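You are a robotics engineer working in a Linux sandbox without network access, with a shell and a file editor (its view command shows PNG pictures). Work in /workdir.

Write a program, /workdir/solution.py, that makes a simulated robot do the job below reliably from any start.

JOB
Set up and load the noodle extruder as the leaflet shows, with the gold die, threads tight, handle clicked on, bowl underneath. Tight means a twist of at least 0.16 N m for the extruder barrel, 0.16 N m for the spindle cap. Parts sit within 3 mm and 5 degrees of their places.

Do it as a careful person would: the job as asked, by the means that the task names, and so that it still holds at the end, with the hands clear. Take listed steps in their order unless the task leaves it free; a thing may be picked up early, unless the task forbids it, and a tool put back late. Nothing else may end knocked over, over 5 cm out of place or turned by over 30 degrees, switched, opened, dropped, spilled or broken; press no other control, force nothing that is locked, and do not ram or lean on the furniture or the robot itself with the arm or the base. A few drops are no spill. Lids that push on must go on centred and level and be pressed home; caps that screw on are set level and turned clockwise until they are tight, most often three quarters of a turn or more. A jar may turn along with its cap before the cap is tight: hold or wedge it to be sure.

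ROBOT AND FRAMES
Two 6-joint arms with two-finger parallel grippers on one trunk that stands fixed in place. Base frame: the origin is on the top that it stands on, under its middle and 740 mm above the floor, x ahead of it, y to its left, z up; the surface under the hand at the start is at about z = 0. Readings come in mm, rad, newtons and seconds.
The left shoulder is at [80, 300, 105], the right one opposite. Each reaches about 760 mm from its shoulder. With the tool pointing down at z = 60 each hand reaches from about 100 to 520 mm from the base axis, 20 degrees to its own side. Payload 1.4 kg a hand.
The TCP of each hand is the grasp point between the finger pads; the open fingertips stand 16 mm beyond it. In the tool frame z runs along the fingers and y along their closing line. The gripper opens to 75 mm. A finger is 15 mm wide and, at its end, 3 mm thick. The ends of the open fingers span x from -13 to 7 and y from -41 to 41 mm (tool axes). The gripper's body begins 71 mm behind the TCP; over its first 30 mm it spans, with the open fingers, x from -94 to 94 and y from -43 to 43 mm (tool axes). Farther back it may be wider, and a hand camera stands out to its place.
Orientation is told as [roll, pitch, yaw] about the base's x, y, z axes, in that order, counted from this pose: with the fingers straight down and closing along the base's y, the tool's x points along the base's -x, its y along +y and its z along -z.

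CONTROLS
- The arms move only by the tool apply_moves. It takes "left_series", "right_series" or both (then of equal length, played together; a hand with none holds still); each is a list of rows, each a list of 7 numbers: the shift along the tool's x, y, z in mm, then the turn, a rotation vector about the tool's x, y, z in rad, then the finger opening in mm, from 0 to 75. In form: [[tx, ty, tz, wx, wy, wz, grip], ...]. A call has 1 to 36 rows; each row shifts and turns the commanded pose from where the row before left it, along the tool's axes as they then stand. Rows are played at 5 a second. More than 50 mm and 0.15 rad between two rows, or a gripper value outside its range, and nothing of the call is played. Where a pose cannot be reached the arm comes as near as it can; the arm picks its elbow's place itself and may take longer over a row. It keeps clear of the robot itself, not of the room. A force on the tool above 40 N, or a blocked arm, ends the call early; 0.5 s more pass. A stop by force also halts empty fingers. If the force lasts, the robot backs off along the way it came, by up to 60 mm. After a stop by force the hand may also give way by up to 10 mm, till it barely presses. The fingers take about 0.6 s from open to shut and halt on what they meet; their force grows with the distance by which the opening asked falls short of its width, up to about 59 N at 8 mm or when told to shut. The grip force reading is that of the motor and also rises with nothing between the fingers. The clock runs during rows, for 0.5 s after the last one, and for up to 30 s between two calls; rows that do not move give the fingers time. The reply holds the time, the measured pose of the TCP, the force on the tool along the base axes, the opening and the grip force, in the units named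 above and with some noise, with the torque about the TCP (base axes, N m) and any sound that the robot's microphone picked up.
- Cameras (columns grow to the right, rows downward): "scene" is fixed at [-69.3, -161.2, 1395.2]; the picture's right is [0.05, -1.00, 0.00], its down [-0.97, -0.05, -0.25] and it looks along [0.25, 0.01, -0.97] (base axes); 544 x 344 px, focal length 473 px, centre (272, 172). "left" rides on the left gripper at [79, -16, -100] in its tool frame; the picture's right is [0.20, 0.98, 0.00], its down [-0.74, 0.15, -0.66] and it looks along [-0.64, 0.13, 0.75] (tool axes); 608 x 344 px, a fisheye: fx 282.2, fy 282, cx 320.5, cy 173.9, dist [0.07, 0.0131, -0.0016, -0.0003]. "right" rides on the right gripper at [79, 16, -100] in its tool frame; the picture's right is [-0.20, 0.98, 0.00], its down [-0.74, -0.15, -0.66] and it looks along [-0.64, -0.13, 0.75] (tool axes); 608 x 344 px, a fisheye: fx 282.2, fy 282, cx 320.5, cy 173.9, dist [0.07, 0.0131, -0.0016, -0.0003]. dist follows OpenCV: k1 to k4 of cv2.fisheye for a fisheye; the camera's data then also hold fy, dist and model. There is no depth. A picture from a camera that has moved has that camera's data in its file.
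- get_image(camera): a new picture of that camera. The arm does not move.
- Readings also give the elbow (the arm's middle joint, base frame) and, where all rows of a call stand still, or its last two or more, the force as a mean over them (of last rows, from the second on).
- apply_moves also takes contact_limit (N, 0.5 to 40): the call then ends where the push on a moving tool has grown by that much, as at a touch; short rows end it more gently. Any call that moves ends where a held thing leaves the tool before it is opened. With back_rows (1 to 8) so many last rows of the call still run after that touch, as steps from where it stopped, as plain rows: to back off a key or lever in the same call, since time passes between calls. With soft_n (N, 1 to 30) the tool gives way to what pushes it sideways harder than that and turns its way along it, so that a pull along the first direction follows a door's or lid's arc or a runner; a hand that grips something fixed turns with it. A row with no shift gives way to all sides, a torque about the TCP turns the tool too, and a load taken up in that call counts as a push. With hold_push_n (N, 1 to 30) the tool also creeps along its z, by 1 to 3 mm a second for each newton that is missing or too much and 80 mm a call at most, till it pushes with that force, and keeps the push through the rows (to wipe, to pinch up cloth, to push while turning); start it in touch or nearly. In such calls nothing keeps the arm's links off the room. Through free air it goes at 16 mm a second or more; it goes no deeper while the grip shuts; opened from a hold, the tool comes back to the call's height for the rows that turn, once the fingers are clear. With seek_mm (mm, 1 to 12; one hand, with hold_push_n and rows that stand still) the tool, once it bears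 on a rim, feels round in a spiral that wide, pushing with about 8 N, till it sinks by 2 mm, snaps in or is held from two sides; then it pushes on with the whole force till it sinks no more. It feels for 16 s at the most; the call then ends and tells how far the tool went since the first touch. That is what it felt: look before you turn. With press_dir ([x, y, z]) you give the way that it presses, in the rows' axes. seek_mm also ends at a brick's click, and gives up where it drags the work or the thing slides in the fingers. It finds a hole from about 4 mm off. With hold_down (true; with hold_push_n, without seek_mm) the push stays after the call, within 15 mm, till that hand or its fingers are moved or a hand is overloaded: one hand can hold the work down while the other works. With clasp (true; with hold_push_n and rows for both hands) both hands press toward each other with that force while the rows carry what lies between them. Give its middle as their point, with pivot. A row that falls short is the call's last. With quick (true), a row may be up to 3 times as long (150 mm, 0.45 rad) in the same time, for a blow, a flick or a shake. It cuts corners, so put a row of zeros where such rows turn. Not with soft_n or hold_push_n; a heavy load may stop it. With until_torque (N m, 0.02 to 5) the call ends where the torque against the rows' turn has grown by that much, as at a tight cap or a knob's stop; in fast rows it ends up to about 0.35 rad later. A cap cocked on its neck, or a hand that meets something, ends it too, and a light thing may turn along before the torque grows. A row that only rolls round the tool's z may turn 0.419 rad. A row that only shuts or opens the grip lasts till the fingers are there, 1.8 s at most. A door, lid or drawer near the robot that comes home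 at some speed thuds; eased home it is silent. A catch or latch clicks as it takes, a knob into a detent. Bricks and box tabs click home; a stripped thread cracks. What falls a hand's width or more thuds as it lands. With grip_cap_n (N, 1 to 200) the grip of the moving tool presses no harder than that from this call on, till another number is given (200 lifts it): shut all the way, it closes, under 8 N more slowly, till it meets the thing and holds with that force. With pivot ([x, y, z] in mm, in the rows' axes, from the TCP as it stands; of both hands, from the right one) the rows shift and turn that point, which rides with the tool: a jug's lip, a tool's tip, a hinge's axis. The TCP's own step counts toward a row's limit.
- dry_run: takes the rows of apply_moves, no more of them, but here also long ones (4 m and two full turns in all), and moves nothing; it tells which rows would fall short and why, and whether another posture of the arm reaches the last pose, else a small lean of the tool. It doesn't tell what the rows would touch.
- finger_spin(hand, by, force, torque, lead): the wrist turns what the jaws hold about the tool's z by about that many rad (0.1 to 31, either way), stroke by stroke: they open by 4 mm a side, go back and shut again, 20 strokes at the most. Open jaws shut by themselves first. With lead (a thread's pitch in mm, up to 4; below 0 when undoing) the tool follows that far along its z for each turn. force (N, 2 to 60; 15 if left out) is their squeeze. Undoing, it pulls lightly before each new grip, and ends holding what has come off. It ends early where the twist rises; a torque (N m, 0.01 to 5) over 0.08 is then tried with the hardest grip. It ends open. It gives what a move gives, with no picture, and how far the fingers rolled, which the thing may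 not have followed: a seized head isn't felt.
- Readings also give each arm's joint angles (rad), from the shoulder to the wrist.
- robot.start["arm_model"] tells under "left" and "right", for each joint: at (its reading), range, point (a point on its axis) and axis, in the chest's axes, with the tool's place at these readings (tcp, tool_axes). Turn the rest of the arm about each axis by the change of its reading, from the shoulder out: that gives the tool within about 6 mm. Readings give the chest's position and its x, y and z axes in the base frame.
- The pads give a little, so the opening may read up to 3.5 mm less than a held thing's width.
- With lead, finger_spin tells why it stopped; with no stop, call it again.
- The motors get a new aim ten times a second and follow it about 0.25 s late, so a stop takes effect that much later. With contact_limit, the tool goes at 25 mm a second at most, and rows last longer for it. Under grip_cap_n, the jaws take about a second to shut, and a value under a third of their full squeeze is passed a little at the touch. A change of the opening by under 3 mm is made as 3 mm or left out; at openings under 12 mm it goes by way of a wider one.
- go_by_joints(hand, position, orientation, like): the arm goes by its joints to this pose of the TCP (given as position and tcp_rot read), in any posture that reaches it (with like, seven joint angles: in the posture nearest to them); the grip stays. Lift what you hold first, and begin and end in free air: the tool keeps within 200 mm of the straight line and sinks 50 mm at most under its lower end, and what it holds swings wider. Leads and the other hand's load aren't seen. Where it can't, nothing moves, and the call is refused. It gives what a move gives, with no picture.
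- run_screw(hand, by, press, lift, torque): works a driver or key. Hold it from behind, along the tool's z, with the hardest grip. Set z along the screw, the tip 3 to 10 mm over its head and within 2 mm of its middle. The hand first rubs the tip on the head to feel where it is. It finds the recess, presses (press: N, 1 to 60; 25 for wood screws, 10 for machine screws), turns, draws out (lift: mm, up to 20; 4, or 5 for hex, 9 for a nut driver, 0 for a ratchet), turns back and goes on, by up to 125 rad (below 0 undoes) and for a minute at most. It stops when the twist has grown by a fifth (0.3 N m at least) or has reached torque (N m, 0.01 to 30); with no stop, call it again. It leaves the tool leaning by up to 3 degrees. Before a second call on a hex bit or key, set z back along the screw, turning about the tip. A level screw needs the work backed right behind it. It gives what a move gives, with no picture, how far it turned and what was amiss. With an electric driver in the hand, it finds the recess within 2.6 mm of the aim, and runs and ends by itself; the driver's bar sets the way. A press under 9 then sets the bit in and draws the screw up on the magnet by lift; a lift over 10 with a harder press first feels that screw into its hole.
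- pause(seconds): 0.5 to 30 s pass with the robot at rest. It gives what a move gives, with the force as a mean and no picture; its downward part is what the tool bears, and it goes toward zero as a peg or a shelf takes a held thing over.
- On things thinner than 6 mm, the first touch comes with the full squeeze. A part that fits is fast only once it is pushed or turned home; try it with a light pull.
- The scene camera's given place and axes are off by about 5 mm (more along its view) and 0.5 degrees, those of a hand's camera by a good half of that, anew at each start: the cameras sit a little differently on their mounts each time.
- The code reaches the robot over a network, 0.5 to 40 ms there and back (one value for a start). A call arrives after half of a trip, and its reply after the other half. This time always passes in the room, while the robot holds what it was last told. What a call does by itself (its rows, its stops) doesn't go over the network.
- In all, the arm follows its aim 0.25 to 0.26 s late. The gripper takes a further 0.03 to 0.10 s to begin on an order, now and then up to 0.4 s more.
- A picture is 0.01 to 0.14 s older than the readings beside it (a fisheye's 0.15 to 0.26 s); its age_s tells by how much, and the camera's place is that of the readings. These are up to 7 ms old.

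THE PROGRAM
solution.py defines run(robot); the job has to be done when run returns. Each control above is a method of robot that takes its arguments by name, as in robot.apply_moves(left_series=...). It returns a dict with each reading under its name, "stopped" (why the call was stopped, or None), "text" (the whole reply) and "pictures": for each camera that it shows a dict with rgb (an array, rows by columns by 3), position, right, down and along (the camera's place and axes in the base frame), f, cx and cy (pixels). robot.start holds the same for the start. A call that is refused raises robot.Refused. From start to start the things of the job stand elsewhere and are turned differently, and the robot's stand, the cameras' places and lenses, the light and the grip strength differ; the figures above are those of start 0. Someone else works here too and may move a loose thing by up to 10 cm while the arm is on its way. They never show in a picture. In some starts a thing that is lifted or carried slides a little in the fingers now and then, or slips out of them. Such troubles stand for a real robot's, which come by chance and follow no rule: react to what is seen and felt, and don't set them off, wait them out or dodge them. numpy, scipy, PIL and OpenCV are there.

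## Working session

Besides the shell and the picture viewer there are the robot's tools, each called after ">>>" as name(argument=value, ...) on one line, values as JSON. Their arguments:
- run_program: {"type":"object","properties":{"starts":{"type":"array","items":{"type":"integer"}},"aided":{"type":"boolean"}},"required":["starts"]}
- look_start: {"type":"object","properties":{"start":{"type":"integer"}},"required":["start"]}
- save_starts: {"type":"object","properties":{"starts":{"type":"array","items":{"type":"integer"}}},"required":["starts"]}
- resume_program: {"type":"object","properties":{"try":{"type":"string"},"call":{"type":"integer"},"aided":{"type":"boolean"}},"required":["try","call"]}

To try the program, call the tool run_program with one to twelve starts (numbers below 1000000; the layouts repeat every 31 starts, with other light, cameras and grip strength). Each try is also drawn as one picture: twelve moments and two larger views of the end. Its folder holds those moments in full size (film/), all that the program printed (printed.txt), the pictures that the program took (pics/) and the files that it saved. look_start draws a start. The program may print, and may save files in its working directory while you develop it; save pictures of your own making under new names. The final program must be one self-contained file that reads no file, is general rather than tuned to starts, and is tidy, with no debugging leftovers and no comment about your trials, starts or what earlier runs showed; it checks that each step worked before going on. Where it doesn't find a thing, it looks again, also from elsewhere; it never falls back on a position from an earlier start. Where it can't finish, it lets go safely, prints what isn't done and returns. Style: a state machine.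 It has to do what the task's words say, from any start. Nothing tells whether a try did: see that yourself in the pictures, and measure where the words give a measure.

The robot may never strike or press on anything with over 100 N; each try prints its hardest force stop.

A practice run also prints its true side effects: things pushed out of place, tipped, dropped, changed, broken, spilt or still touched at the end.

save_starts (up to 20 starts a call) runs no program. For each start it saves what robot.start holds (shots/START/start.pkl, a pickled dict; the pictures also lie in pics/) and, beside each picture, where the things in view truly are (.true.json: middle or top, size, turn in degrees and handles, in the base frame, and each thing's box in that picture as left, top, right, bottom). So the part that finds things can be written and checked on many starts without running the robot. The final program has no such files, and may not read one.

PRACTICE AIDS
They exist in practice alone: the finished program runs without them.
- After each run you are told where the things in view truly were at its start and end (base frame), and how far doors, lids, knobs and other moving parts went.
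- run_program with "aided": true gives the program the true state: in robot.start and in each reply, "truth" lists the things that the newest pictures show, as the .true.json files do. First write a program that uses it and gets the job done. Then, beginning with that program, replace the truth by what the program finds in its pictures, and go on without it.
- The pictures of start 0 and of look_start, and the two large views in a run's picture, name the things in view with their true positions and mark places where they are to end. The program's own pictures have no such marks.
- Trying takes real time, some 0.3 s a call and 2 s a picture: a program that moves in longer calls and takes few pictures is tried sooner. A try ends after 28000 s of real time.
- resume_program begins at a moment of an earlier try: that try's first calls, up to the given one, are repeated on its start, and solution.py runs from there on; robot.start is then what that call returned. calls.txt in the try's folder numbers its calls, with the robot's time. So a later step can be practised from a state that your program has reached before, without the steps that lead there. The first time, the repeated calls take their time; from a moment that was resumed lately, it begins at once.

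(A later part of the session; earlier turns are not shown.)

```bash
cd /workdir; cat src/75_steps.py; cat dev/tail.py dev/go.sh dev/sf.py
```

```text
# ------------------------------------------------- the steps and their grasps

class State(Enum):
    SURVEY, FIND, PICK, SET_DOWN, CARRY, SEAT, SCREW, PRESS, CHECK, RECOVER, FINISH, END = (auto() for _ in range(12))


SPINS = turn(Z, np.arange(0, 360, 10) * DEG)


def grips(heights, leans, depth, rolls=(0, 180), swings=(0,), out=0):
    """Tool poses in a part's frame; the pads meet it `depth` beyond the TCP and `out` from its axis."""
    return np.array([shift([-out, 0, height]) @ turn(Y, -lean * DEG) @ DOWN @ turn(Z, roll * DEG)
                     @ turn(Y, swing * DEG) @ shift(-depth * Z)
                     for height, lean, roll, swing in itertools.product(heights, leans, rolls, swings)])


def backed_off(tools, distance):
    """The tool poses drawn back and up, along the pads."""
    closing = tools[..., :3, 1]
    return shift(distance * unit(Z - closing[..., 2:] * closing - tools[..., :3, 2])) @ tools


@dataclass
class Step:
    """How one part is held and put on. Heights are those of its foot over the stand's."""
    name: str
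    holds: np.ndarray
    width: float          # between the fingers that hold it
    force: float          # of the grip
    entry: float          # height at which it meets the assembly,
    release: float        # at which it is let go,
    seat: float           # and at which it is home
    lays: tuple = (0,)    # tilts at which it may be set down
    opening: float = OPEN
    parting: float = OPEN  # the opening that lets go of it
    twins: np.ndarray = field(default_factory=SPINS.copy)  # turns that leave its shape as it is
    fastening: State = State.CHECK
    working: np.ndarray = None  # tool poses for screwing or pressing it
    play: float = 2.2     # how far off the axis it may end
    sideways: bool = False

    def fits(self, width):
        """Whether fingers that have shut to this width can be holding the part."""
        return 0.85 * self.width - 1 < width < self.width + 12

    def ways_in(self, stand, tools):
        """Lists of tool poses that lead from free air to just over the entry, given the poses at the release."""
        over = self.entry - self.release + 7
        if not self.sideways:
            return [[shift(height * Z) @ tools for height in (over + 28, over)]]
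        side = np.sign((tools[..., :3, 3:] - stand[:3, 3:])[..., 0] @ stand[:3, 1])[..., None] * stand[:3, 1]
        return [[shift(96 * out * side + (over + up) * Z) @ about(stand[:3, 3], turn(Z, out * swing * DEG)) @ tools
                 for out, up in ((1, 30), (1, 3), (0.5, 2), (0, 0))] for swing in (0, -30, 30)]


def make_steps():
    both_ends = np.vstack([SPINS, about(31 * Z, DOWN) @ SPINS])
    return [
        Step("gold die", grips([16], [12, 22, 35, 65], 10), 43.6, 25, 93, 86, 81.3, opening=70, parting=54),
        Step("barrel", np.vstack([grips([44, 58], [35, 50, 65, 80, 90], 3), grips([8], [100, 115, 130], 3)]), 49.2, 30, 93, 87, 81.3, (0, 95),
             fastening=State.SCREW, working=grips([58], [22, 30, 42], 4, [0])),
        Step("dough", grips([51], [20, 32, 45, 60, 75], 6), 34, 2, 159.3, 122, 84, (0, 90), parting=55, twins=both_ends, play=5),
        Step("piston", grips([19], [12, 25, 35, 45, 65], 10), 14.8, 20, 159.3, 149, 146, opening=50, parting=24),
        Step("cap", grips([15], [45, 60, 72, 85, 100, 115], 3), 56.8, 30, 159.3, 153, 147, (0, 90),
             fastening=State.SCREW, working=grips([15], [42, 52], 3, [0])),
        Step("handle", grips([13], [25, 35, 45, 55], 8), 23, 55, 239, 229.5, 227.5, opening=55, parting=50,
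             twins=SPINS[::18], fastening=State.PRESS, working=grips([21.4], [25, 35, 45, 55], 16)),
        Step("bowl", grips([30], [32], 8, (90, -90), (-40, -20, 0, 20, 40), 45), 3.6, 40, 15, 15, 15,
             opening=22, parting=14, sideways=True)]


class Planner:
    """Chooses arms and grasps by the room that they leave."""

    def __init__(self, cell):
        self.cell, self.spots = cell, np.zeros((0, 3))

    def effort(self, arm, tools, opening, without=None, floor=BOARD):
        """The cost of taking the tool through the poses along axis 0; infinite where it cannot go."""
        q = np.moveaxis(arm.model.joints(np.array(tools)), 0, -2)
        room = joint_room(q).min(-1) / DEG - 2.5
        cost, able = np.full(room.shape, np.inf), room > 0
        if able.any():
            parked = [PARK * self.cell.partner(arm).mirror]
            gaps = self.cell.gaps(arm, q[able].reshape(-1, 6), opening, False, without, parked)
            gaps = gaps.reshape(able.sum(), -1, 3).min(1)
            slack = np.c_[room[able] / 6, (gaps + [2 - floor, 2, 0]) / [3, 4, 5]]
            cost[able] = np.where((slack > 0).all(1), (1 / slack.clip(1e-6)).sum(1), np.inf)
            cost[able] += 0.2 * np.maximum(BOARD - gaps[:, 0], 0)
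        return cost

    def on_table(self, step, arm, pose, holds, twins):
        """Costs and tool poses, by hold and twin, of taking the part from the pose or leaving it there."""
        part, tools = self.cell.parts[step.name], pose @ twins @ holds[:, None]
        floor = np.clip(part.at(pose).corners[:, 2].min() - self.cell.table, -3, BOARD + 2)
        cost = self.effort(arm, [backed_off(tools, d) for d in (0, 25, 65)], step.opening, part, floor)
        return cost + max(0, -arm.side * pose[1, 3]) / 150, tools

    def on_stand(self, step, arm, holds):
        """Costs by way in, hold and spin, and tool poses by hold and spin, of putting the part on the assembly."""
        stand, part = self.cell.stand.pose, self.cell.parts[step.name]
        tools = stand @ shift(step.release * Z) @ SPINS @ holds[:, None]
        cost = np.maximum([self.effort(arm, way, step.width, part) for way in step.ways_in(stand, tools)],
                          self.effort(arm, [tools, backed_off(tools, 45)], step.parting, part))
        return cost + 1.5 * (len(step.twins) == 2) * np.abs(SPINS[:, 0, 0]), tools

    def lay_poses(self, step):
        """Ways for the part to rest on free and bare places of the table."""
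        part = self.cell.parts[step.name]
        room = np.min([thing.distance(self.spots + 20 * Z) for thing in self.cell.things(part)], 0)
        free, chosen = self.spots[room > 70], []
        for spot in free[np.argsort(-np.minimum(room[room > 70], 110) + 0.3 * norm(free - [290, 0, 0]))]:
            if len(chosen) < 7 and all(norm(spot - other) > 80 for other in chosen):
                chosen.append(spot)
        return [shift(spot + self.cell.table * Z) @ pose for spot in chosen for pose in resting_poses(part, step.lays, 8)]

    def by_arm(self, step, pose=None):
        """The least cost for each arm and hold at a pose on the table, or else on the assembly."""
        return np.array([self.on_stand(step, arm, step.holds)[0].min((0, 2)) if pose is None else
                         self.on_table(step, arm, pose, step.holds, step.twins)[0].min(1) for arm in self.cell.arms])

    def pick(self, step):
        """The arm, its hold, and whether the part has to be set down on the way; names the part's pose to suit."""
        pose = self.cell.parts[step.name].pose
        here, home = self.by_arm(step, pose), self.by_arm(step)
        total, relayed = here + home, False
        if total.min() > 12:
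            stops = [self.by_arm(step, lay) for lay in self.lay_poses(step)]
            detour = np.min([here + stop + (stop + home).min() for stop in stops] + [here + np.inf], 0)
            if detour.min() + 4 < total.min():
                total, relayed = detour, True
        if np.isinf(total.min()):
            raise Setback(f"no grasp takes the {step.name} to its place")
        index, hold = np.unravel_index(total.argmin(), total.shape)
        cost = self.on_table(step, self.cell.arms[index], pose, step.holds[[hold]], step.twins)[0]
        self.cell.parts[step.name].pose = pose @ step.twins[cost[0].argmin()]
        return self.cell.arms[index], step.holds[hold], relayed

    def set_down(self, step, arm):
        """The tool pose at which to leave the held part, so that it can best be taken on from there."""
        home, options = self.by_arm(step), []
        for lay in self.lay_poses(step):
            cost, tools = self.on_table(step, arm, lay, inverse(arm.hold)[None], step.twins)
            if np.isfinite(cost.min()):
                options.append((cost.min() + min((self.by_arm(step, lay) + home).min(), 500), tools[0, cost.argmin()]))
        if not options:
            raise Setback(f"no room to set the {step.name} down")
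        return min(options, key=first)[1]

    def stroke(self, step):
        """The arm, the grip and the falling angles of the longest stroke that screws the part on."""
        angles, options = np.arange(360, -360, -5) * DEG, []
        for arm, grip in itertools.product(self.cell.arms, step.working):
            tools = self.cell.stand.pose @ shift(step.release * Z) @ turn(Z, angles) @ grip
            cost = self.effort(arm, [tools, shift(-6 * Z) @ tools, backed_off(tools, 40)], OPEN)
            for run, in ndimage.find_objects(ndimage.label(cost < 9)[0]):
                options.append((min(len(angles[run]), 30) - cost[run].mean(), arm, grip, angles[run][:30]))
        if not options or len(max(options, key=first)[3]) < 7:
            raise Setback(f"no room to turn the {step.name}")
        return max(options, key=first)[1:]

    def poke(self, step, pose):
        """The arm and the most upright tool pose at which shut fingers press on the part."""
        tools = pose @ SPINS @ step.working[:, None]
        cost = np.array([self.effort(arm, [shift(height * Z) @ tools for height in (10, 35)], 0) for arm in self.cell.arms])
        cost += 6 * tools[..., 2, 2]
        index, *which = np.unravel_index(cost.argmin(), cost.shape)
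        if np.isinf(cost.min()):
            raise Setback(f"no room to press the {step.name}")
        return self.cell.arms[index], tools[tuple(which)]
"""Development wrapper: logs, keeps views and job states."""
import sys,os,time,pickle,glob,traceback,io
os.environ['OMP_NUM_THREADS']=os.environ['OPENBLAS_NUM_THREADS']='1'
sys.path.insert(0,'/workdir/dev')
import lib
from lib import *
cv2.setNumThreads(1);np.set_printoptions(precision=2,suppress=True,linewidth=200)
NAMES={'stand':'noodle extruder stand','gold die':'round hole die','slotted die':'slotted die','barrel':'extruder barrel','dough':'buckwheat dough roll','piston':'extruder piston','cap':'spindle cap','handle':'spindle handle','bowl':'blue noodle bowl'}
SPY=None
def the_spy(): return SPY
class Spy:
    def __init__(s,r): s.r=r;s.start=r.start;s.Refused=r.Refused;s.n=0;s.truth={};s.t=0;s.fmax=0
    def __reduce__(s): return the_spy,()
    def call(s,name,k):
        s.n+=1;r=getattr(s.r,name)(**k);s.t=r.get('time',s.t)
        for t in r.get('truth') or []:
            old=s.truth.get(t['name'])
            if old and t['name'] not in s.own and norm(np.array(old['centre'])-t['centre'])>3: log('  TRUTH moved',t['name'],old['centre'],'->',t['centre'],old.get('yaw'),t.get('yaw'))
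            s.truth[t['name']]=t
        s.grip=(r.get('left_grip_force'),r.get('right_grip_force'))
        if r.get('stopped'): log('  STOP',r['stopped'],r['left_torque'],r['right_torque'])
        if 'heard' in r['text']: log('  heard',r['text'].partition('heard')[2].partition('\n')[0])
        return r
    own=()
    def get_image(s,**k): return s.call('get_image',k)
    def apply_moves(s,**k): return s.call('apply_moves',k)
    def go_by_joints(s,**k): return s.call('go_by_joints',k)
def log(*a): print(f'[{SPY.n}]',*a,flush=True)
def slim(v):
    v=copy(v)
    for k in('lab','tint','free'): v.__dict__.pop(k,0)
    v.grains={};return v
def true_offset(name):
    a,b=SPY.truth.get(NAMES[name]),SPY.truth.get(NAMES['stand'])
    if not(a and b): return ''
    S=shift(b['centre'])@turn(Z,b['yaw']*DEG)@shift([0,5,-46.5]);return f"true c {apply(inverse(S),a['centre']).round(1)} tilt {a['tilt']}"
MID={'gold die':11,'barrel':39,'dough':31,'piston':12,'cap':46,'handle':11,'bowl':18.5}
def wrap(obj,name,after):
    f=getattr(obj,name)
    def g(*a,**k):
        r=f(*a,**k);after(r,*a,**k);return r
    setattr(obj,name,g)
COUNT=[0];FITS=[]
def keep(parts,views,blockers):
    COUNT[0]+=1;pickle.dump(([replace(p,shapes=list(p.shapes)) for p in parts],[slim(v) for v in views],blockers),open(f'fits/{COUNT[0]}.pkl','wb'));return COUNT[0]
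def best_fit_logged(options,spreads,views,slacks,blockers,f=lib.best_fit):
    before=[p.pose for p in options[0]];r=f(options,spreads,views,slacks,blockers)
    log(f'  fit#{keep(r[1],views,blockers)} n{len(options)}',*(f'{p.name} {s:.2f} d{misfit(p.pose,b,p.middle)[:3].round(1)} r{norm(misfit(p.pose,b,p.middle)[3:])/DEG:.1f}' for s,p,b in zip(*r,before)));return r
def on_close(r,job,part,views,blockers):
    o=inverse(job.stand.pose)@part.pose
    log(f'  CLOSE#{keep([job.stand,part],views,blockers)} {part.name} c {apply(o,MID[part.name]*Z).round(1)} tilt {tilt_of(o)/DEG:.1f}',true_offset(part.name),'eyes',*[apply(inverse(job.stand.pose),v.eye).round().astype(int) for v in views])
def on_lower(r,job,tool,depth,guided=None):
    log(f'  lower {r:.1f}/{depth:.1f} off',misfit(job.arm.tool,tool,tool[:3,3])[:2].round(1),'F',job.arm.force)
def install():
    lib.best_fit=best_fit_logged;wrap(Job,'fit_closely',on_close);wrap(Job,'lower',on_lower)
    wrap(Job,'rub',lambda r,job,over,inside:log('  RUB',(over[:3,3]-job.arm.tool[:3,3]).round(1)))
    wrap(Arm,'shut',lambda r,a,f:log('  shut',a.name,a.width,SPY.grip))
    wrap(Arm,'settle',lambda r,a,pose,tolerance=1.2,point=(0,0,0),step=10:tolerance<1.3 and log('  settled',misfit(a.tool,pose,apply(pose,point))[:3].round(1)))
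    wrap(lib,'identify',lambda r,parts,*a:log('  identify',{p.name:None if p.pose is None else p.middle.round().tolist() for p in parts}))
    wrap(Planner,'pick',lambda r,p,step:log('  plan',r[0].name,'lean',round(tilt_of(r[1]@DOWN)/DEG),'relay',r[2]))
    wrap(Cell,'viewpoint',lambda r,*a,**k:np.isinf(r[0]) and log('  no viewpoint',a[1].name))
    wrap(Job,'twist',lambda r,job,tools:log('  twist',r,'/',len(tools),'T',job.arm.torque,'F',job.arm.force))
    fo=Arm.follow
    def follow(s,poses,push=(0,0,0),still=1,**k):
        fo(s,poses,push,still,**k)
        if sys._getframe(1).f_code.co_name=='tighten': print(s.torque[2],end=' ')
        if push[2]<-3: log('   push',push[2],'F',s.force,'off',(s.tool[:3,3]-poses[-1][:3,3]).round(1))
    Arm.follow=follow
def upgrade(job,robot):
    for k,v in dict(way=0).items(): job.__dict__.setdefault(k,v)
    for a in job.cell.arms:
        if not hasattr(a,'drift'):
            a.drift,a.friction,a.heading=np.zeros(6),np.array([.3,.3,.3,.4,.4,.4])*DEG,np.zeros(6)
            a.probe=[v for v in pickle.load(open(os.path.dirname(RESUME[0])+'/../survey_views.pkl','rb')) if v.model.side==a.side][0];a.probe.model=a.model
RESUME=[None]
def drive(robot,resume=None,until=None):
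    global SPY
    sys.stdout=open('out.txt','w');SPY=Spy(robot);install();os.makedirs('fits',exist_ok=True);os.makedirs('jobs',exist_ok=True)
    if resume:
        RESUME[0]=resume
        job,state,SPY.n,SPY.truth=pickle.load(open(resume,'rb'));fresh={s.name:s for s in make_steps()};job.steps=[fresh[s.name] for s in job.steps];[setattr(job.cell.parts[k],'shapes',p.shapes) for k,p in make_parts().items() if k!='stand'];upgrade(job,robot)
    else: job,state=Job(SPY),State.SURVEY
    t0=time.time()
    try:
        while state is not State.END:
            name=job.steps[0].name if job.steps else ''
            SPY.own=(NAMES.get(name),)
            log(f'== {state.name} {name} t={SPY.t:.0f} real={time.time()-t0:.0f}')
            if job.surveyed:
                if job.views: pickle.dump([slim(v) for v in job.views],open('survey_views.pkl','wb'));job.views=[]
                [setattr(a,'probe',slim(a.probe)) for a in job.cell.arms];pickle.dump((job,state,SPY.n,SPY.truth),open(f'jobs/{SPY.n}.pkl','wb'))
            if until and until(job,state): break
            state=job.advance(state)
    except Exception: traceback.print_exc(file=sys.stdout)
    log('END',[s.name for s in job.steps],f't={SPY.t:.0f} real={time.time()-t0:.0f}')
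#!/bin/bash
# go.sh [jobfile|-] [until-expression]
cd /workdir; python3 build.py
R=None; [ -n "$1" ] && [ "$1" != - ] && R="'/workdir/runs/$1.pkl'"
cat > solution.py <<F
import sys;sys.path.insert(0,'/workdir/dev')
from tail import drive,State
def run(robot): drive(robot,$R,lambda job,state:${2:-job.setbacks>2})
F
"""show fits: sf.py rundir n[,m] ..."""
import sys,os;sys.path.insert(0,'/workdir/dev')
from off import *
def get(d,n): return pickle.load(open(glob.glob(f'/workdir/runs/{d}/fits/{n}.pkl')[0],'rb'))
def draw(v,parts,blockers=(),z=1.3,crop=False):
    im=cv2.resize(v.rgb[...,::-1],None,fx=z,fy=z,interpolation=cv2.INTER_CUBIC)
    for p,c in zip(parts,[(255,0,255),(0,0,255),(255,0,0)]):
        U=visible_edges(v,p,[b for b in blockers if b.name!=p.name],5)[1]
        for u in (U+.5)*z-.5: cv2.circle(im,(int(u[0]*8),int(u[1]*8)),8,c,-1,cv2.LINE_AA,3)
    return im[::-1,::-1]
if __name__=='__main__':
    rows=[];Z_=float(os.environ.get('Z',1));C=3 if Z_<=1 else 2
    for a in sys.argv[2:]:
        P,V,B=get(sys.argv[1],a)
        r=[draw(v,P,list(B)+P,Z_) for v in V]
        rows+=r
    while len(rows)%C: rows.append(rows[0]*0)
    cv2.imwrite('/workdir/view/a.png',np.vstack([np.hstack(rows[i:i+C]) for i in range(0,len(rows),C)]))
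```

```bash
cd /workdir; cat src/55_vision.py; cat src/40_calibration.py
```

```text
# ---------------------------------------------------- finding and measuring

# Mean and spread of the tints, taken against that of the table in the same camera.
COLOURS = {"table": ((-0.01, 0, -0.1), (0.03, 0.03, 0.4)), "mat": ((-0.12, 0.32, -0.35), (0.08, 0.1, 0.4)),
           "wood": ((0.21, -0.22, -0.05), (0.04, 0.05, 0.25)), "shaded wood": ((0.3, -0.38, -0.5), (0.06, 0.09, 0.3)),
           "brown": ((0.37, -0.16, -0.55), (0.08, 0.07, 0.35)), "gold": ((0.42, -0.8, -0.95), (0.12, 0.25, 0.4)),
           "pale gold": ((0.29, -0.53, -0.55), (0.05, 0.07, 0.35)),
           "dough": ((0.16, -0.13, -0.15), (0.03, 0.04, 0.25)), "white": ((0.09, 0.04, 0.05), (0.025, 0.03, 0.2)),
           "steel": ((0.1, 0.01, -0.5), (0.04, 0.06, 0.5)), "red": ((0.8, -0.08, -0.7), (0.2, 0.12, 0.4))}
WORKSPACE = np.array([[0, -620], [530, 720]])
BOARD = 8.0
TRUNK = fixture("trunk", [Lathe([(0, 0), (65, 0), (65, 10), (20, 10), (20, 300)])] + [
    shape for y in (-300, 300) for shape in (Box([20, y - 105, 0], [105, y + 105, 10]),
                                             Lathe([(0, 0), (50, 0), (50, 150), (0, 150)], at=(60, y, 0)))])


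def learn_table_tint(model, views):
    ground = np.mgrid[150:450:10, 0:600:10, 0:1].reshape(3, -1).T * [1, model.side, 1]
    tints = np.vstack([v.sample(v.tint, ground[v.shows(ground)]) for v in views if v.model is model])
    model.table_tint = np.median(tints[(tints[:, 0] < -0.01) & (np.abs(tints[:, 1] + 0.05) < 0.15)], 0)


def colour_share(view, points, colours):
    """How likely the picture has one of the colours at each point."""
    tint = view.sample(view.tint, points) - view.model.table_tint
    odds = {name: (1 + norm((tint - mean) / spread) ** 2 / 6) ** -4.5 / np.prod(spread) ** 0.7
            for name, (mean, spread) in COLOURS.items()}
    return sum(odds[name] for name in colours) / sum(odds.values())


def visible_edges(view, part, blockers, spacing):
    """Edge points of the part that the view shows, their pixels and their normals in the picture."""
    points, along = part.edges(view.eye, spacing * norm(part.middle - view.eye) / view.focal[0])
    seen = view.shows(points, blockers)
    points, pixels = points[seen], view.project(points[seen])
    return points, pixels, unit(view.project(points + 0.1 * along[seen]) - pixels) @ [[0, 1], [-1, 0]]


def nearest_edges(view, pixels, normals, reach):
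    """How far along each normal the likeliest edge lies, and how clear it is (0 to 1)."""
    steps = np.arange(-int(2 * reach) - 3, int(2 * reach) + 4) / 2
    beside = np.array([-1.5, 0, 1.5])[:, None] * (normals @ [[0, 1], [-1, 0]])[:, None, None]
    grid = pixels[:, None, None] + steps[:, None, None] * normals[:, None, None] + beside
    colour = cv2.remap(view.lab, grid.astype(np.float32).reshape(len(pixels), -1, 2), None, cv2.INTER_CUBIC,
                       borderMode=cv2.BORDER_REPLICATE).reshape(len(pixels), len(steps), 3, 3)
    slope = norm((colour[:, 2:] - colour[:, :-2]).mean(2))
    crossing = norm(colour[:, 2:-2, 0] - colour[:, 2:-2, 2]) / 3
    before, here, after, steps = slope[:, :-2], slope[:, 1:-1], slope[:, 2:], steps[2:-2]
    clear = np.maximum(here - crossing, 0) * ((here >= before) & (here > after))
    best = np.arange(len(pixels)), (clear / (clear + 4) * np.exp(-0.5 * (steps / (0.6 * reach)) ** 2)).argmax(1)
    fraction = 0.25 * (before - after)[best] / np.minimum((before - 2 * here + after)[best], -1e-6)
    return steps[best[1]] + np.clip(fraction, -0.25, 0.25), clear[best] ** 2 / (clear[best] ** 2 + 6)


def misfit(pose, prior, point):
    """The shift of the point and the turn that lead from the prior to the pose."""
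    change = pose @ inverse(prior)
    return np.r_[apply(change, point) - point, rotvec(change)]


def fit_edges(parts, spreads, views, slacks, reaches, blockers=()):
    """Moves the parts, and the views within their slack, till their edges match the pictures.

    A spread is (mm, degrees), a slack is in mm. Returns for each part the share
    of its edge points that found an edge, and the number of these points.
    """
    starts = [part.pose for part in parts] + [view.tool for view in views]
    pivots = [part.middle for part in parts] + [view.eye for view in views]
    spreads = list(spreads) + [(slack + 1e-3, slack / 4 + 1e-3) for slack in slacks]
    prior = (np.repeat(np.array(spreads) * [1, DEG], 3, 1).ravel()) ** -2.0
    poses = list(starts)
    for reach in reaches:
        normal = np.diag(prior)
        gradient = -prior * np.concatenate([misfit(*each) for each in zip(poses, starts, pivots)])
        centres = [apply(pose @ inverse(start), pivot) for pose, start, pivot in zip(poses, starts, pivots)]
        hits, counts = np.zeros(len(parts)), np.zeros(len(parts))
        for (i, part), (j, view) in itertools.product(enumerate(parts), enumerate(views, len(parts))):
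            others = [other for other in parts if other is not part] + list(blockers)
            points, pixels, normals = visible_edges(view, part, others, 3 if reach < 4 else 4)
            if len(points) < 4:
                continue
            offset, clear = nearest_edges(view, pixels, normals, reach)
            rate = np.stack([((view.project(points + 0.1 * axis) - pixels) * normals).sum(1) * 10
                             for axis in np.eye(3)], 1)
            slope = np.c_[rate, np.cross(points - centres[i], rate), -rate, -np.cross(points - centres[j], rate)]
            weight = clear / (1 + (offset / (0.3 * reach)) ** 2) / max(1, reach / 2) ** 2
            index = np.r_[6 * i:6 * i + 6, 6 * j:6 * j + 6]
            normal[np.ix_(index, index)] += slope.T @ (slope * weight[:, None])
            gradient[index] += slope.T @ (weight * offset)
            hits[i] += (clear * np.exp(-(offset / 1.1) ** 2)).sum()
            counts[i] += len(points)
        steps = np.linalg.solve(normal, gradient).reshape(-1, 6)
        poses = [shift(step[:3]) @ about(centre, spin(step[3:])) @ pose
                 for step, centre, pose in zip(steps, centres, poses)]
        for part, pose in zip(parts, poses):
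            part.pose = pose
        for view, pose in zip(views, poses[len(parts):]):
            view.place(pose)
    return hits / (counts + 10), counts


def best_fit(options, spreads, views, slacks, blockers):
    """Fits each list of parts; returns supports and parts of the one whose last part fits best, and moves the views."""
    tries = []
    for parts in options:
        own = [copy(view) for view in views]
        tries.append((fit_edges(parts, spreads, own, slacks, (10, 8, 6, 5, 4, 3, 2, 2), blockers)[0], parts, own))
    supports, parts, moved = max(tries, key=lambda each: each[0][-1])
    for view, other in zip(views, moved):
        view.place(other.tool)
    return supports, parts


def best_views(views, point, count, blockers=()):
    """The nearest views that show the surroundings of the point."""
    around = point + np.vstack([np.eye(3), -np.eye(3)]) * 15
    worth = np.array([view.shows(around, blockers).mean() / norm(point - view.eye) for view in views])
    return [views[i] for i in np.argsort(-worth)[:count] if worth[i] > max(0.3 * worth.max(), 5e-4)]


def resting_poses(part, tilts, headings=18):
    """Ways for the part to lie on a level top at z = 0, with its middle over the origin."""
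    poses = []
    for tilt in tilts:
        lying = turn(Y, tilt * DEG) @ shift(-part.centre * Z)
        lying = shift(-part.at(lying).corners[:, 2].min() * Z) @ lying
        count = headings + 6 if not part.round else 1 if tilt % 180 == 0 else 6 if tilt < 30 else headings
        poses.extend(turn(Z, np.arange(count) * 2 * np.pi / count) @ lying)
    return np.array(poses)


def ground_grid(region, step):
    x, y = (np.arange(low, high, step) for low, high in region.T)
    return np.stack(np.meshgrid(x, y, [0.0], indexing="ij"), -1)[:, :, 0]


def colour_votes(views, masks, points, colours):
    """For each point, the weight of the views that show one of the colours there, and that of all."""
    share, seen = np.zeros((2,) + points.shape[:-1])
    for view, mask in zip(views, masks):
        weight = view.sample(mask, points) * (300 / norm(points - view.eye)) ** 2
        share[weight > 0] += weight[weight > 0] * colour_share(view, points[weight > 0], colours)
        seen += weight
    return share, seen


def coloured_spots(part, views, masks, region, blockers):
    """Free places where the views agree on a patch of the colour and size of one on the part."""
    ground, spots = ground_grid(region, 7), []
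    free = np.all([other.distance(ground + 18 * Z) > 10 for other in blockers], 0)
    for colours, centre, radius in [(part.colours, part.centre, part.radius)] + part.marks:
        heights = apply(resting_poses(part, part.rests), centre * Z[None])[:, 0, 2]
        contrast = np.zeros(ground.shape[:2])
        for height in {round(h / 12) * 12 for h in heights}:
            share, seen = colour_votes(views, masks, ground + (height + BOARD / 2) * Z, colours)
            inner, outer = (ndimage.gaussian_filter(share, s * radius / 7)
                            / (ndimage.gaussian_filter(seen, s * radius / 7) + 0.3) for s in (0.5, 1.6))
            contrast = np.maximum(contrast, free * (inner - 0.8 * outer))
        peaks = (contrast == ndimage.maximum_filter(contrast, 5)) & (contrast > max(0.04, 0.15 * contrast.max()))
        spots.extend(ground[peaks][np.argsort(-contrast[peaks])[:5]])
    return spots


def line_up(part, pose, views, stride, blur):
    """Shifts the pose to where its edges line up best with the pictures; returns a score too."""
    span = np.arange(-4, 5) * stride
    offsets = np.array(list(itertools.product(span, span, (-BOARD / 2, BOARD / 2) if blur < 3 else (0,))))
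    score, total = np.zeros(len(offsets)), 5
    for view in views:
        points, _, normals = visible_edges(view, part.at(pose), (), 7)
        score += (view.sample(view.grain(blur), points + offsets[:, None]) @ (normals @ [1, -1j]) ** 2).real
        total += len(points)
    return score.max() / total, shift(offsets[score.argmax()]) @ pose


def rough_poses(part, spot, views, breadth):
    """The likeliest ways for the part to rest near the spot, with their scores."""
    extent = min(120, max(norm(shape.corners - part.centre * Z).max() for shape in part.shapes))
    coarse = []
    for tilt in part.rests:
        tried = [line_up(part, pose, views, extent / 8, 3 if extent < 45 else 5)
                 for pose in shift(spot + BOARD / 2 * Z) @ resting_poses(part, [tilt], 9 + 9 * breadth)]
        coarse += sorted(tried, key=first)[-breadth * max(2, 6 // len(part.rests)):]
    return [max((line_up(part, about(part.at(pose).middle, turn(Z, angle * DEG)) @ pose, views, 1 + extent / 40, 2)
                 for angle in (-7, -3.5, 0, 3.5, 7)), key=first) for _, pose in coarse]


def colour_match(part, views):
    inside = apply(part.pose, part.centre * Z + part.radius * 0.6 * np.vstack([np.eye(3), -np.eye(3)]) * [1, 1, 0.3])
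    shares = np.concatenate([colour_share(view, inside[view.shows(inside)], part.colours) for view in views])
    return shares.sum() / (len(shares) + 1)


def search(part, views, masks, region, blockers, breadth):
    """Fitted guesses at the part's pose within the region, as (merit, part), the best first."""
    guesses, found = [], []
    for spot in coloured_spots(part, views, masks, region, blockers):
        near = best_views(views, spot + 25 * Z, 3 + breadth, blockers)
        guesses += [(score * (0.25 + colour_match(part.at(pose), near)), part.at(pose))
                    for score, pose in rough_poses(part, spot, near, breadth)
                    if near and not any(map(part.at(pose).overlaps, blockers))]
    for _, guess in sorted(guesses, key=first, reverse=True)[:8 * breadth]:
        near = [copy(view) for view in best_views(views, guess.middle, 6, blockers)]
        if near:
            support = fit_edges([guess], [(8, 12)], near, [1.0] * len(near), (8, 6, 5, 4, 3, 2.5, 2, 2), blockers)[0][0]
            found.append((support * min(1, 0.4 + 1.5 * colour_match(guess, near)), guess))
    return sorted(found, key=first, reverse=True)


def identify(parts, views, region, blockers):
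    """Finds the parts in the views, no two at one place; returns those that were not found.

    A second pass is broader and less strict, and also allows for parts that have toppled.
    """
    missing, blockers = list(parts), [*blockers, TRUNK]
    for least, breadth in ((0.52, 1), (0.4, 3)):
        masks = [view.past(blockers) for view in views if missing]
        guesses = [(merit, part, guess) for part in missing for merit, guess in search(
            replace(part, rests=part.rests + (breadth > 1) * part.falls), views, masks, region, blockers, breadth)]
        for merit, part, guess in sorted(guesses, key=first, reverse=True):
            if part in missing and merit > least and not any(map(guess.overlaps, blockers)):
                part.pose = guess.pose
                missing.remove(part)
                blockers.append(part)
    return missing


def find_leaflet(points, random):
    """The slab under the slanted sheet of feature points behind the parts, if there is one."""
    points = points[((points > [300, -600, 40]) & (points < [750, 600, 400])).all(1)]
    if len(points) < 30:
        return []
    a, b, c = points[random.integers(len(points), size=(3, 200))]
    normals = unit(np.cross(b - a, c - a))
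    inliers = (np.abs(((points[:, None] - a) * normals).sum(-1)) < 3) & (norm(normals) > 0.5)
    sheet = points[inliers[:, inliers.sum(0).argmax()]]
    normal = np.linalg.svd(sheet - sheet.mean(0), full_matrices=False)[2][2]
    normal = normal * -np.sign(normal[0])
    pose = shift(sheet.mean(0))
    pose[:3, :3] = np.c_[unit(np.cross(Z, normal)), unit(np.cross(normal, np.cross(Z, normal))), normal]
    low, high = np.percentile(apply(inverse(pose), sheet), (0.5, 99.5), axis=0)
    return [fixture("leaflet", [Box([low[0] - 30, low[1] - 100, -60], [high[0] + 30, high[1] + 30, 2])], pose)]


def bare_spots(views, height):
    """Points of the table (at z = 0) with nothing but table or mat around them."""
    ground = ground_grid(np.array([[70, -390], [500, 660]]), 10)
    share, seen = colour_votes(views, [view.free for view in views], ground + height * Z, ("table", "mat"))
    bare = ndimage.gaussian_filter(share, 1) > 0.5 * ndimage.gaussian_filter(seen, 1) + 0.1
    return ground[ndimage.distance_transform_edt(np.pad(bare, 1))[1:-1, 1:-1] > 5.5]
# --------------------------------------------------- cameras and calibration

class Model:
    """Where an arm's tool and camera truly are at given joint readings.

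    The rows of `values` are: joint offsets, bending per N m, play taken up by
    gravity, play taken up by the last move, and the error of the camera's mount.
    """
    USUAL = np.array([[0, 0.6, 0.3, 0, 0, 0], [0, 0.04, 0.05, 0.19, 0.2, 0], [0, 0, 0, 0.14, 0.19, 0],
                      [-0.11, 0, 0, 0, -0.05, -0.06], [0] * 6]) * DEG
    SPREAD = np.array([[1.5, 0.6, 0.5, 3.5, 2, 3], [1e-3, 0.02, 0.04, 0.07, 0.08, 0.05],
                       [1e-3, 1e-3, 1e-3, 0.05, 0.05, 0.03], [0.04, 1e-3, 1e-3, 0.03, 0.03, 0.03],
                       [2.5 / DEG, 2.5 / DEG, 3.5 / DEG, 0.3, 0.3, 0.3]]) * DEG

    def __init__(self, side):
        self.side, self.table_tint = side, np.zeros(3)
        self.set_values(self.USUAL)

    def set_values(self, values):
        self.values = values
        self.mount = camera_mount(self.side) @ shift(values[4, :3]) @ spin(values[4, 3:])

    def terms(self, q, way=0):
        load = gravity_torques(link_frames(self.side, q + self.values[0]))
        return np.stack([np.ones_like(q), load - [0, 6, 5.5, 0, 0, 0], np.tanh(load / 0.08),
                         way * (np.abs(load) < 0.15)], -2)

    def bias(self, q, way=0):
        return (self.values[:4] * self.terms(q, way)).sum(-2)

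    def frames(self, q, way=0):
        return link_frames(self.side, q + self.bias(q, way))

    def tool(self, q, way=0):
        return self.frames(q, way)[..., -1, :, :]

    def joints(self, pose):
        """The readings at which the tool truly is at the pose."""
        q = backward(self.side, pose)
        return q - self.bias(q - self.values[0])


class View:
    """A hand camera's picture and the state of its arm at the time."""

    def __init__(self, picture, model, q, way, opening):
        self.rgb = np.ascontiguousarray(picture["rgb"], np.uint8)
        self.focal = np.array([picture["f"], picture["fy"]])
        self.centre, self.bend = np.array([picture["cx"], picture["cy"]]), picture["dist"]
        self.size = np.array(self.rgb.shape[1::-1])
        self.model, self.q, self.way = model, q, way
        self.hand, self.grains = hand_solids(opening, 1.3), {}
        self.place(model.tool(q, way))

    def place(self, tool):
        self.tool, self.camera = tool, tool @ self.model.mount
        self.eye = self.camera[:3, 3]

    def stretch(self, angle):
        return 1 + angle ** 2 * np.polyval(self.bend[::-1], angle ** 2)

    def project(self, points):
        local = (points - self.eye) @ self.camera[:3, :3]
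        off_axis = norm(local[..., :2]) + 1e-9
        angle = np.minimum(np.arctan2(off_axis, local[..., 2]), 1.5)
        return self.centre + self.focal * local[..., :2] * (angle * self.stretch(angle) / off_axis)[..., None]

    def rays(self, pixels):
        """Unit directions in the camera's frame."""
        flat = (pixels - self.centre) / self.focal
        angle = norm(flat)
        for _ in range(8):
            angle = norm(flat) / self.stretch(angle)
        return np.c_[unit(flat) * np.sin(angle)[:, None], np.cos(angle)]

    def sample(self, image, points):
        """The values of an image of this view at the points; zero outside of it."""
        pixels = self.project(points)
        column, row = np.moveaxis(np.clip(pixels + 0.5, 0, self.size - 1).astype(int), -1, 0)
        values = image[row, column]
        values[((pixels < 0) | (pixels > self.size - 1)).any(-1)] = 0
        return values

    def shows(self, points, blockers=()):
        """Which points lie in the picture, and not behind the hand or a blocker."""
        pixels = self.project(points)
        inside = ((pixels > 3) & (pixels < self.size - 4)).all(1) & (norm(pixels - self.centre) < 325)
        local = apply(inverse(self.tool), points)
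        return inside & ~np.any([solid.hides(self.model.mount[:3, 3], local) for solid in self.hand]
                                + [other.hides(self.eye, points) for other in blockers], 0)

    def past(self, blockers, step=8):
        """The mask of the pixels that look past the hand and the blockers, down to the table."""
        grid = np.mgrid[step // 2:self.size[0]:step, step // 2:self.size[1]:step].T
        rays = self.rays(grid.reshape(-1, 2)) @ self.camera[:3, :3].T
        far = self.eye + rays * self.eye[2] / np.maximum(-rays[:, 2:], 0.2)
        return self.shows(far, blockers).reshape(grid.shape[:2]).astype(np.uint8).repeat(step, 0).repeat(step, 1)

    @cached_property
    def free(self):
        return self.past((), 4)

    @cached_property
    def lab(self):
        return cv2.cvtColor(self.rgb.astype(np.float32) / 255, cv2.COLOR_RGB2Lab) * np.float32([1, 1.5, 1.5])

    @cached_property
    def tint(self):
        """Logarithms of red over green, blue over green, and green."""
        red, green, blue = cv2.split(np.log(cv2.GaussianBlur(self.rgb.astype(np.float32), (0, 0), 0.8) + 6))
        return np.dstack([red - green, blue - green, green])

    def grain(self, blur):
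        """Nearby edges as complex numbers whose angle is twice that of their normal."""
        if blur not in self.grains:
            smooth = cv2.GaussianBlur(self.lab, (0, 0), 0.8)
            slope = cv2.Sobel(smooth, -1, 1, 0, scale=1 / 8) + 1j * cv2.Sobel(smooth, -1, 0, 1, scale=1 / 8)
            grain = (slope * slope).sum(-1)
            grain = ndimage.gaussian_filter(self.free * grain / (np.abs(grain) + 3), blur)
            self.grains[blur] = (grain / (np.abs(grain) + 0.8 / blur)).astype(np.complex64)
        return self.grains[blur]

    def features(self):
        """Rays and descriptors of the SIFT features beside the hand."""
        sift = cv2.SIFT_create(1200, contrastThreshold=0.012)
        keys, words = sift.detectAndCompute(cv2.cvtColor(self.rgb, cv2.COLOR_RGB2GRAY),
                                            cv2.erode(self.free, np.ones((17, 17))))
        if len(keys) < 2:
            return np.tile(Z, (2, 1)), np.zeros((2, 128), np.float32)
        return self.rays(np.array([key.pt for key in keys]) - 0.25), np.sqrt(words / words.sum(1, keepdims=True))


def match_features(a, b):
    likeness = a @ b.T
    index, best = np.arange(len(a)), likeness.argmax(1)
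    top, mutual = likeness[index, best], likeness.argmax(0)[best] == index
    likeness[index, best] = 0
    good = mutual & (top > 0.88) & (1 - top < 0.72 * (1 - likeness.max(1)))
    return index[good], best[good]


def agreeing(a, b):
    """Which pairs of rays fit one relative camera pose, whatever it is."""
    if len(a) >= 14:
        inliers = cv2.findEssentialMat(a[:, :2] / a[:, 2:], b[:, :2] / b[:, 2:], np.eye(3), cv2.USAC_FAST, 0.99, 0.005)[1]
        if inliers is not None and inliers.sum() >= 13:
            return inliers.ravel() > 0
    return False


def link_tracks(views, rays, matches, tolerance):
    """Chains the matches that fit the camera poses: view, track and ray of each sighting."""
    start = np.cumsum([0] + [len(r) for r in rays])
    links = [np.zeros((0, 2), int)]
    for (i, j), (a, b) in matches.items():
        ray_a, ray_b = rays[i][a] @ views[i].camera[:3, :3].T, rays[j][b] @ views[j].camera[:3, :3].T
        base = unit(views[j].eye - views[i].eye)
        normal = unit(np.cross(base, ray_a))
        good = ((np.abs((normal * ray_b).sum(1)) < tolerance) & (ray_a @ base > ray_b @ base - tolerance)
                & ((np.cross(base, ray_b) * normal).sum(1) > 0))
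        if tolerance > 0.05:
            good[good] = agreeing(rays[i][a[good]], rays[j][b[good]])
        if good.sum() >= 5:
            links.append(np.c_[a[good] + start[i], b[good] + start[j]])
    links = np.vstack(links)
    graph = sparse.coo_matrix((np.ones(len(links)), links.T), shape=(start[-1], start[-1]))
    track = connected_components(graph, directed=False)[1]
    view = np.repeat(np.arange(len(views)), np.diff(start))
    length = np.bincount(track)
    distinct = np.bincount(np.unique(track * len(views) + view) // len(views))
    kept = np.flatnonzero(((length > 1) & (length == distinct))[track])
    kept = kept[np.argsort(track[kept], kind="stable")]
    return view[kept], np.unique(track[kept], return_inverse=True)[1], np.vstack(rays)[kept]


def camera_twists(view, slack):
    """Places a view by its model; returns how its camera moves with the model's values and its joints."""
    model = view.model
    frames = model.frames(view.q + slack, view.way)
    view.place(frames[-1])
    axes, origins = joint_axes(frames)
    joints = np.vstack([np.cross(origins, axes).T, axes.T])
    own, none = view.camera[:3, :3], np.zeros((3, 3))
    mount = np.block([[own, skew(view.eye) @ own], [none, own]])
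    return np.hstack([joints * term for term in model.terms(view.q, view.way)] + [mount]), joints


def adjust_bundle(views, models, slack, sightings, scales, freedom):
    """Fits the arm models to feature tracks; returns the well-seen points.

    A point is held as a direction from its first camera and a nearness, so that
    far things help too. `slack` is each view's own small error in the joints.
    With little `freedom`, only the joint offsets are fitted.
    """
    view, track, ray = sightings
    count, tracks, shared = len(views), track.max() + 1, 30 * len(models)
    across = unit(np.cross(ray, Y))
    basis = np.stack([across, np.cross(ray, across)], 1) * views[0].focal[0]
    total = sparse.csr_matrix((np.ones(len(track)), (track, np.arange(len(track)))))
    anchor = np.searchsorted(track, np.arange(tracks))
    spread = np.r_[Model.SPREAD[0], freedom * Model.SPREAD[1:].ravel()]
    prior = np.r_[np.tile(spread, len(models)), np.full(6 * count, 0.15 * DEG * freedom)] ** -2.0
    rows, direction = np.arange(len(track) + 1), None
    for scale in scales:
        twists = np.zeros((count, 6, len(prior)))
        for i, v in enumerate(views):
            at, own = 30 * models.index(v.model), shared + 6 * i
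            twists[i, :, at:at + 30], twists[i, :, own:own + 6] = camera_twists(v, slack[i])
        twists = twists.reshape(6 * count, -1)
        cameras = np.array([v.camera for v in views])[view]
        eyes, plane = cameras[:, :3, 3], basis @ np.swapaxes(cameras[:, :3, :3], 1, 2)
        seen, offset = np.einsum("nij,nj->ni", cameras[:, :3, :3], ray), eyes[anchor][track] - eyes
        if direction is None:
            direction = seen[anchor]
            miss, gain = (np.einsum("nij,nj->ni", plane, v) for v in (direction[track], offset))
            nearness = np.clip(-(total @ (miss * gain).sum(1)) / (total @ norm(gain) ** 2 + 1e-9), 1e-4, 1 / 80)
        near = nearness[track, None]
        sight = direction[track] + near * offset
        miss = np.einsum("nij,nj->ni", plane, unit(sight))
        error = norm(miss)
        weight = (1 + (error / scale) ** 2) ** -0.75 / max(0.5, scale / 2) * ((sight * seen).sum(1) > 0)
        slope = (plane - miss[..., None] * unit(sight)[:, None]) * (weight / norm(sight))[:, None, None]
        tangent = np.swapaxes(plane[anchor], 1, 2) / views[0].focal[0]
        by_point = np.concatenate([slope @ tangent[track], slope @ offset[..., None] / 1000], 2)
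        by_camera = np.concatenate([-slope * near[..., None], slope @ skew(sight + near * eyes)], 2)
        blocks = (total @ (np.swapaxes(by_point, 1, 2) @ by_point).reshape(-1, 9)).reshape(-1, 3, 3)
        give = sparse.bsr_matrix((np.linalg.inv(blocks + 0.01 * np.eye(3)), rows[:tracks], rows[:tracks + 1]))
        by_point = sparse.bsr_matrix((by_point, track, rows)).tocsr()
        by_camera = sparse.bsr_matrix((by_camera, view, rows), shape=(2 * len(view), 6 * count)).tocsr()
        residual, coupling = (miss * weight[:, None]).ravel(), by_camera.T @ by_point
        normal = (by_camera.T @ by_camera - coupling @ give @ coupling.T).toarray()
        gradient = by_camera.T @ residual - coupling @ (give @ (by_point.T @ residual))
        state = np.concatenate([(m.values - m.USUAL).ravel() for m in models] + [slack.ravel()])
        step = -np.linalg.solve(twists.T @ normal @ twists + np.diag(prior), twists.T @ gradient + prior * state)
        for model, change in zip(models, step[:shared].reshape(-1, 5, 6)):
            model.set_values(model.values + change)
        slack += step[shared:].reshape(-1, 6)
        moved = twists @ step
        change = -(give @ (by_point.T @ residual + coupling.T @ moved)).reshape(-1, 3)
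        moved = moved.reshape(-1, 6)[view[anchor]]
        nearness = nearness + change[:, 2] / 1000
        direction = (direction + np.einsum("nij,nj->ni", tangent, change[:, :2])
                     - nearness[:, None] * (moved[:, :3] + np.cross(moved[:, 3:], eyes[anchor])))
        nearness, direction = np.clip(nearness / norm(direction), -1e-3, 1 / 60), unit(direction)
    parallax = nearness * np.maximum.reduceat(norm(np.cross(offset, direction[track])), anchor)
    good = (total @ (error > 1.0) == 0) & (parallax > 0.25)
    return (eyes[anchor] + direction / np.maximum(nearness, 1e-5)[:, None])[good], np.bincount(track)[good]


def calibrate(views, models):
    """Fits the arm models to the views; returns feature points and how often each was seen."""
    rays, words = zip(*(view.features() for view in views))
    matches = {(i, j): match_features(words[i], words[j]) for i, j in itertools.combinations(range(len(views)), 2)}
    slack = np.zeros((len(views), 6))
    for tolerance, scales, freedom in ((0.25, (40, 30, 20, 12, 8, 5, 3), 0.03), (0.06, (8, 5, 4, 3, 3), 0.1),
                                       (0.025, (3, 2, 2, 1.5, 1.5), 0.6), (0.01, (1.5, 1, 1, 1, 1), 1)):
        sightings = link_tracks(views, rays, matches, tolerance)
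        if len(sightings[0]) < 100:
            raise Setback("too few features to calibrate the arms")
        points, seen = adjust_bundle(views, models, slack, sightings, scales, freedom)
    for view, own in zip(views, slack):
        view.place(view.model.tool(view.q + own, view.way))
    return points, seen
```

```bash
cd /workdir; cut -c1-220 runs/032_start33/out.txt | head -n -150; Z=1.3 python3 dev/sf.py 032_start33 89 90 91 92; nproc; free -g
```

```text
[326] == PICK dough t=0 real=0
[326]   plan right lean 45 relay False
[332]   fit#1 n2 dough 0.79 d[ 1.3 -1.1  0.7] r0.6
[335]   fit#2 n2 dough 0.74 d[-0.9 -0.3  0. ] r0.3
[339]   settled [-0.3  0.4 -0.5]
[342]   shut right 32.6 (0.0, 3.6)
[345]   fit#3 n1 dough 0.40 d[3.2 0.3 1. ] r0.3
[345]   fit#4 n7 dough 0.49 d[10.5 -4.1  2.5] r22.7
[345] == CARRY dough t=727 real=36
[345] == SET_DOWN dough t=727 real=36
[361]   lower 25.3/25.0 off [1.  2.9] F [ 0.9 -0.1  6. ]
[364] == PICK dough t=750 real=65
[364]   plan right lean 45 relay False
[369]   fit#5 n2 dough 0.23 d[12.3  0.7  2.8] r0.9
PICK: the dough is not where it was
[369] == RECOVER dough t=761 real=76
[370] == FIND dough t=762 real=76
[385]   identify {'dough': [152.0, -86.0, 18.0]}
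[385] == PICK dough t=806 real=117
[385]   plan right lean 60 relay False
[391]   fit#6 n2 dough 0.82 d[0.1 2.1 0.6] r0.4
[396]   fit#7 n2 dough 0.78 d[ 0.2 -0.3 -0.5] r0.7
[403]   settled [-0.2  1.1  0.2]
[405]   shut right 32.3 (0.0, 2.8)
[408]   fit#8 n1 dough 0.57 d[ 2.6  1.2 -2.4] r0.9
[408] == CARRY dough t=848 real=154
[411]   fit#9 n2 stand 0.71 d[-0.9 -3.6 -0.9] r0.2
[420]   fit#10 n1 dough 0.61 d[-0.7  0.7  0.1] r2.0
[420]   fit#11 n1 stand 0.72 d[-1.3  3.6 -1.7] r0.1 dough 0.41 d[ 0.  -0.1  0.1] r0.2
[420]   CLOSE#12 dough c [  0.4  -4.1 229.2] tilt 1.8 true c [  3.   -5.2 227.5] tilt 178 eyes [ 44  28 375] [-140 -156  262] [-168   69  340]
[422] == SEAT dough t=879 real=204
[429]   fit#13 n1 dough 0.60 d[-0.6  0.4  0.1] r1.6
[429]   fit#14 n1 stand 0.73 d[-0.9  3.6 -0.5] r0.5 dough 0.36 d[ 0.  -0.1  0. ] r0.4
[429]   CLOSE#15 dough c [  1.8  -1.3 199.2] tilt 0.7 true c [  2.2  -2.1 196.5] tilt 176 eyes [ 41  28 346] [-168   70  340] [ -58 -202  273]
[431]   settled [-0.1  0.3 -0.7]
[449]   lower 40.5/44.3 off [-1.  -0.1] F [ 0.6 -2.3  4. ]
[452] == CHECK dough t=910 real=253
[459]   fit#16 n2 stand 0.68 d[ 4.5 -2.9  5. ] r0.5
[459]   fit#17 n3 stand 0.76 d[-0.  -0.   0.4] r0.1 dough 0.78 d[  1.8   1.4 -36.3] r0.7
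[459]   CLOSE#18 dough c [ -1.2   2.  116. ] tilt 0.7 true c [ -0.5   2.1 114.5] tilt 180 eyes [109 -97 325] [-199  -15  285]
[459] == PICK piston t=928 real=269
[459]   plan right lean 45 relay False
[464]   fit#19 n2 piston 0.77 d[-1.   2.   1.2] r0.3
[467]   fit#20 n2 piston 0.73 d[ 0.6 -0.7 -0. ] r0.3
[468]   settled [0.  0.7 1.2]
[470]   shut right 15.0 (0.0, 16.5)
[473]   fit#21 n1 piston 0.53 d[-0.2 -1.5  1.7] r0.3
[473]   fit#22 n7 piston 0.54 d[-0.2 -1.5  1.6] r0.6
[473] == CARRY piston t=957 real=296
[476]   fit#23 n2 stand 0.67 d[-3.4 -4.9 -0.2] r0.5
[484]   fit#24 n1 piston 0.61 d[0.1 0.2 0.1] r0.8
[484]   fit#25 n1 stand 0.71 d[1.4 3.9 0.2] r0.3 piston 0.68 d[-0.  -0.1 -0. ] r0.6
[484]   CLOSE#26 piston c [  2.9  -0.3 209.7] tilt 1.2 true c [  3.3  -1.2 208.5] tilt 1 eyes [ 92 -99 237] [-191 -128  232] [-178   44  276]
[486] == SEAT piston t=984 real=336
[494]   fit#27 n1 piston 0.58 d[-0.6 -1.1  0.2] r0.4
[494]   fit#28 n1 stand 0.72 d[ 1.  -1.5  1.4] r0.3 piston 0.78 d[-0.  -0.  -0.1] r0.3
[494]   CLOSE#29 piston c [ -0.5  -1.3 178.6] tilt 0.4 true c [ -0.8  -1.9 177.5] tilt 0 eyes [ 89 -99 204] [-177   44  276] [ -95 -196  294]
[500]   settled [0.  0.3 0.2]
[510]   lower 17.1/17.3 off [0.6 0.8] F [1.5 1.3 1.4]
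[513] == CHECK piston t=1015 real=376
[519]   fit#30 n2 stand 0.75 d[-0.9  0.9 -3.5] r0.5
[519]   fit#31 n3 stand 0.78 d[-0.  0.  0.] r0.1 piston 0.69 d[ 0.   0.9 -1.6] r0.5
[519]   CLOSE#32 piston c [ -1.2   0.  159.5] tilt 0.4 true c [ -0.6   0.1 157.5] tilt 0 eyes [ 88 -71 333] [-183   -8  276]
[519] == PICK cap t=1032 real=392
[519]   plan left lean 85 relay False
2
               total        used        free      shared  buff/cache   available
Mem:               3           0           3           0           0           3
Swap:              0           0           0
```

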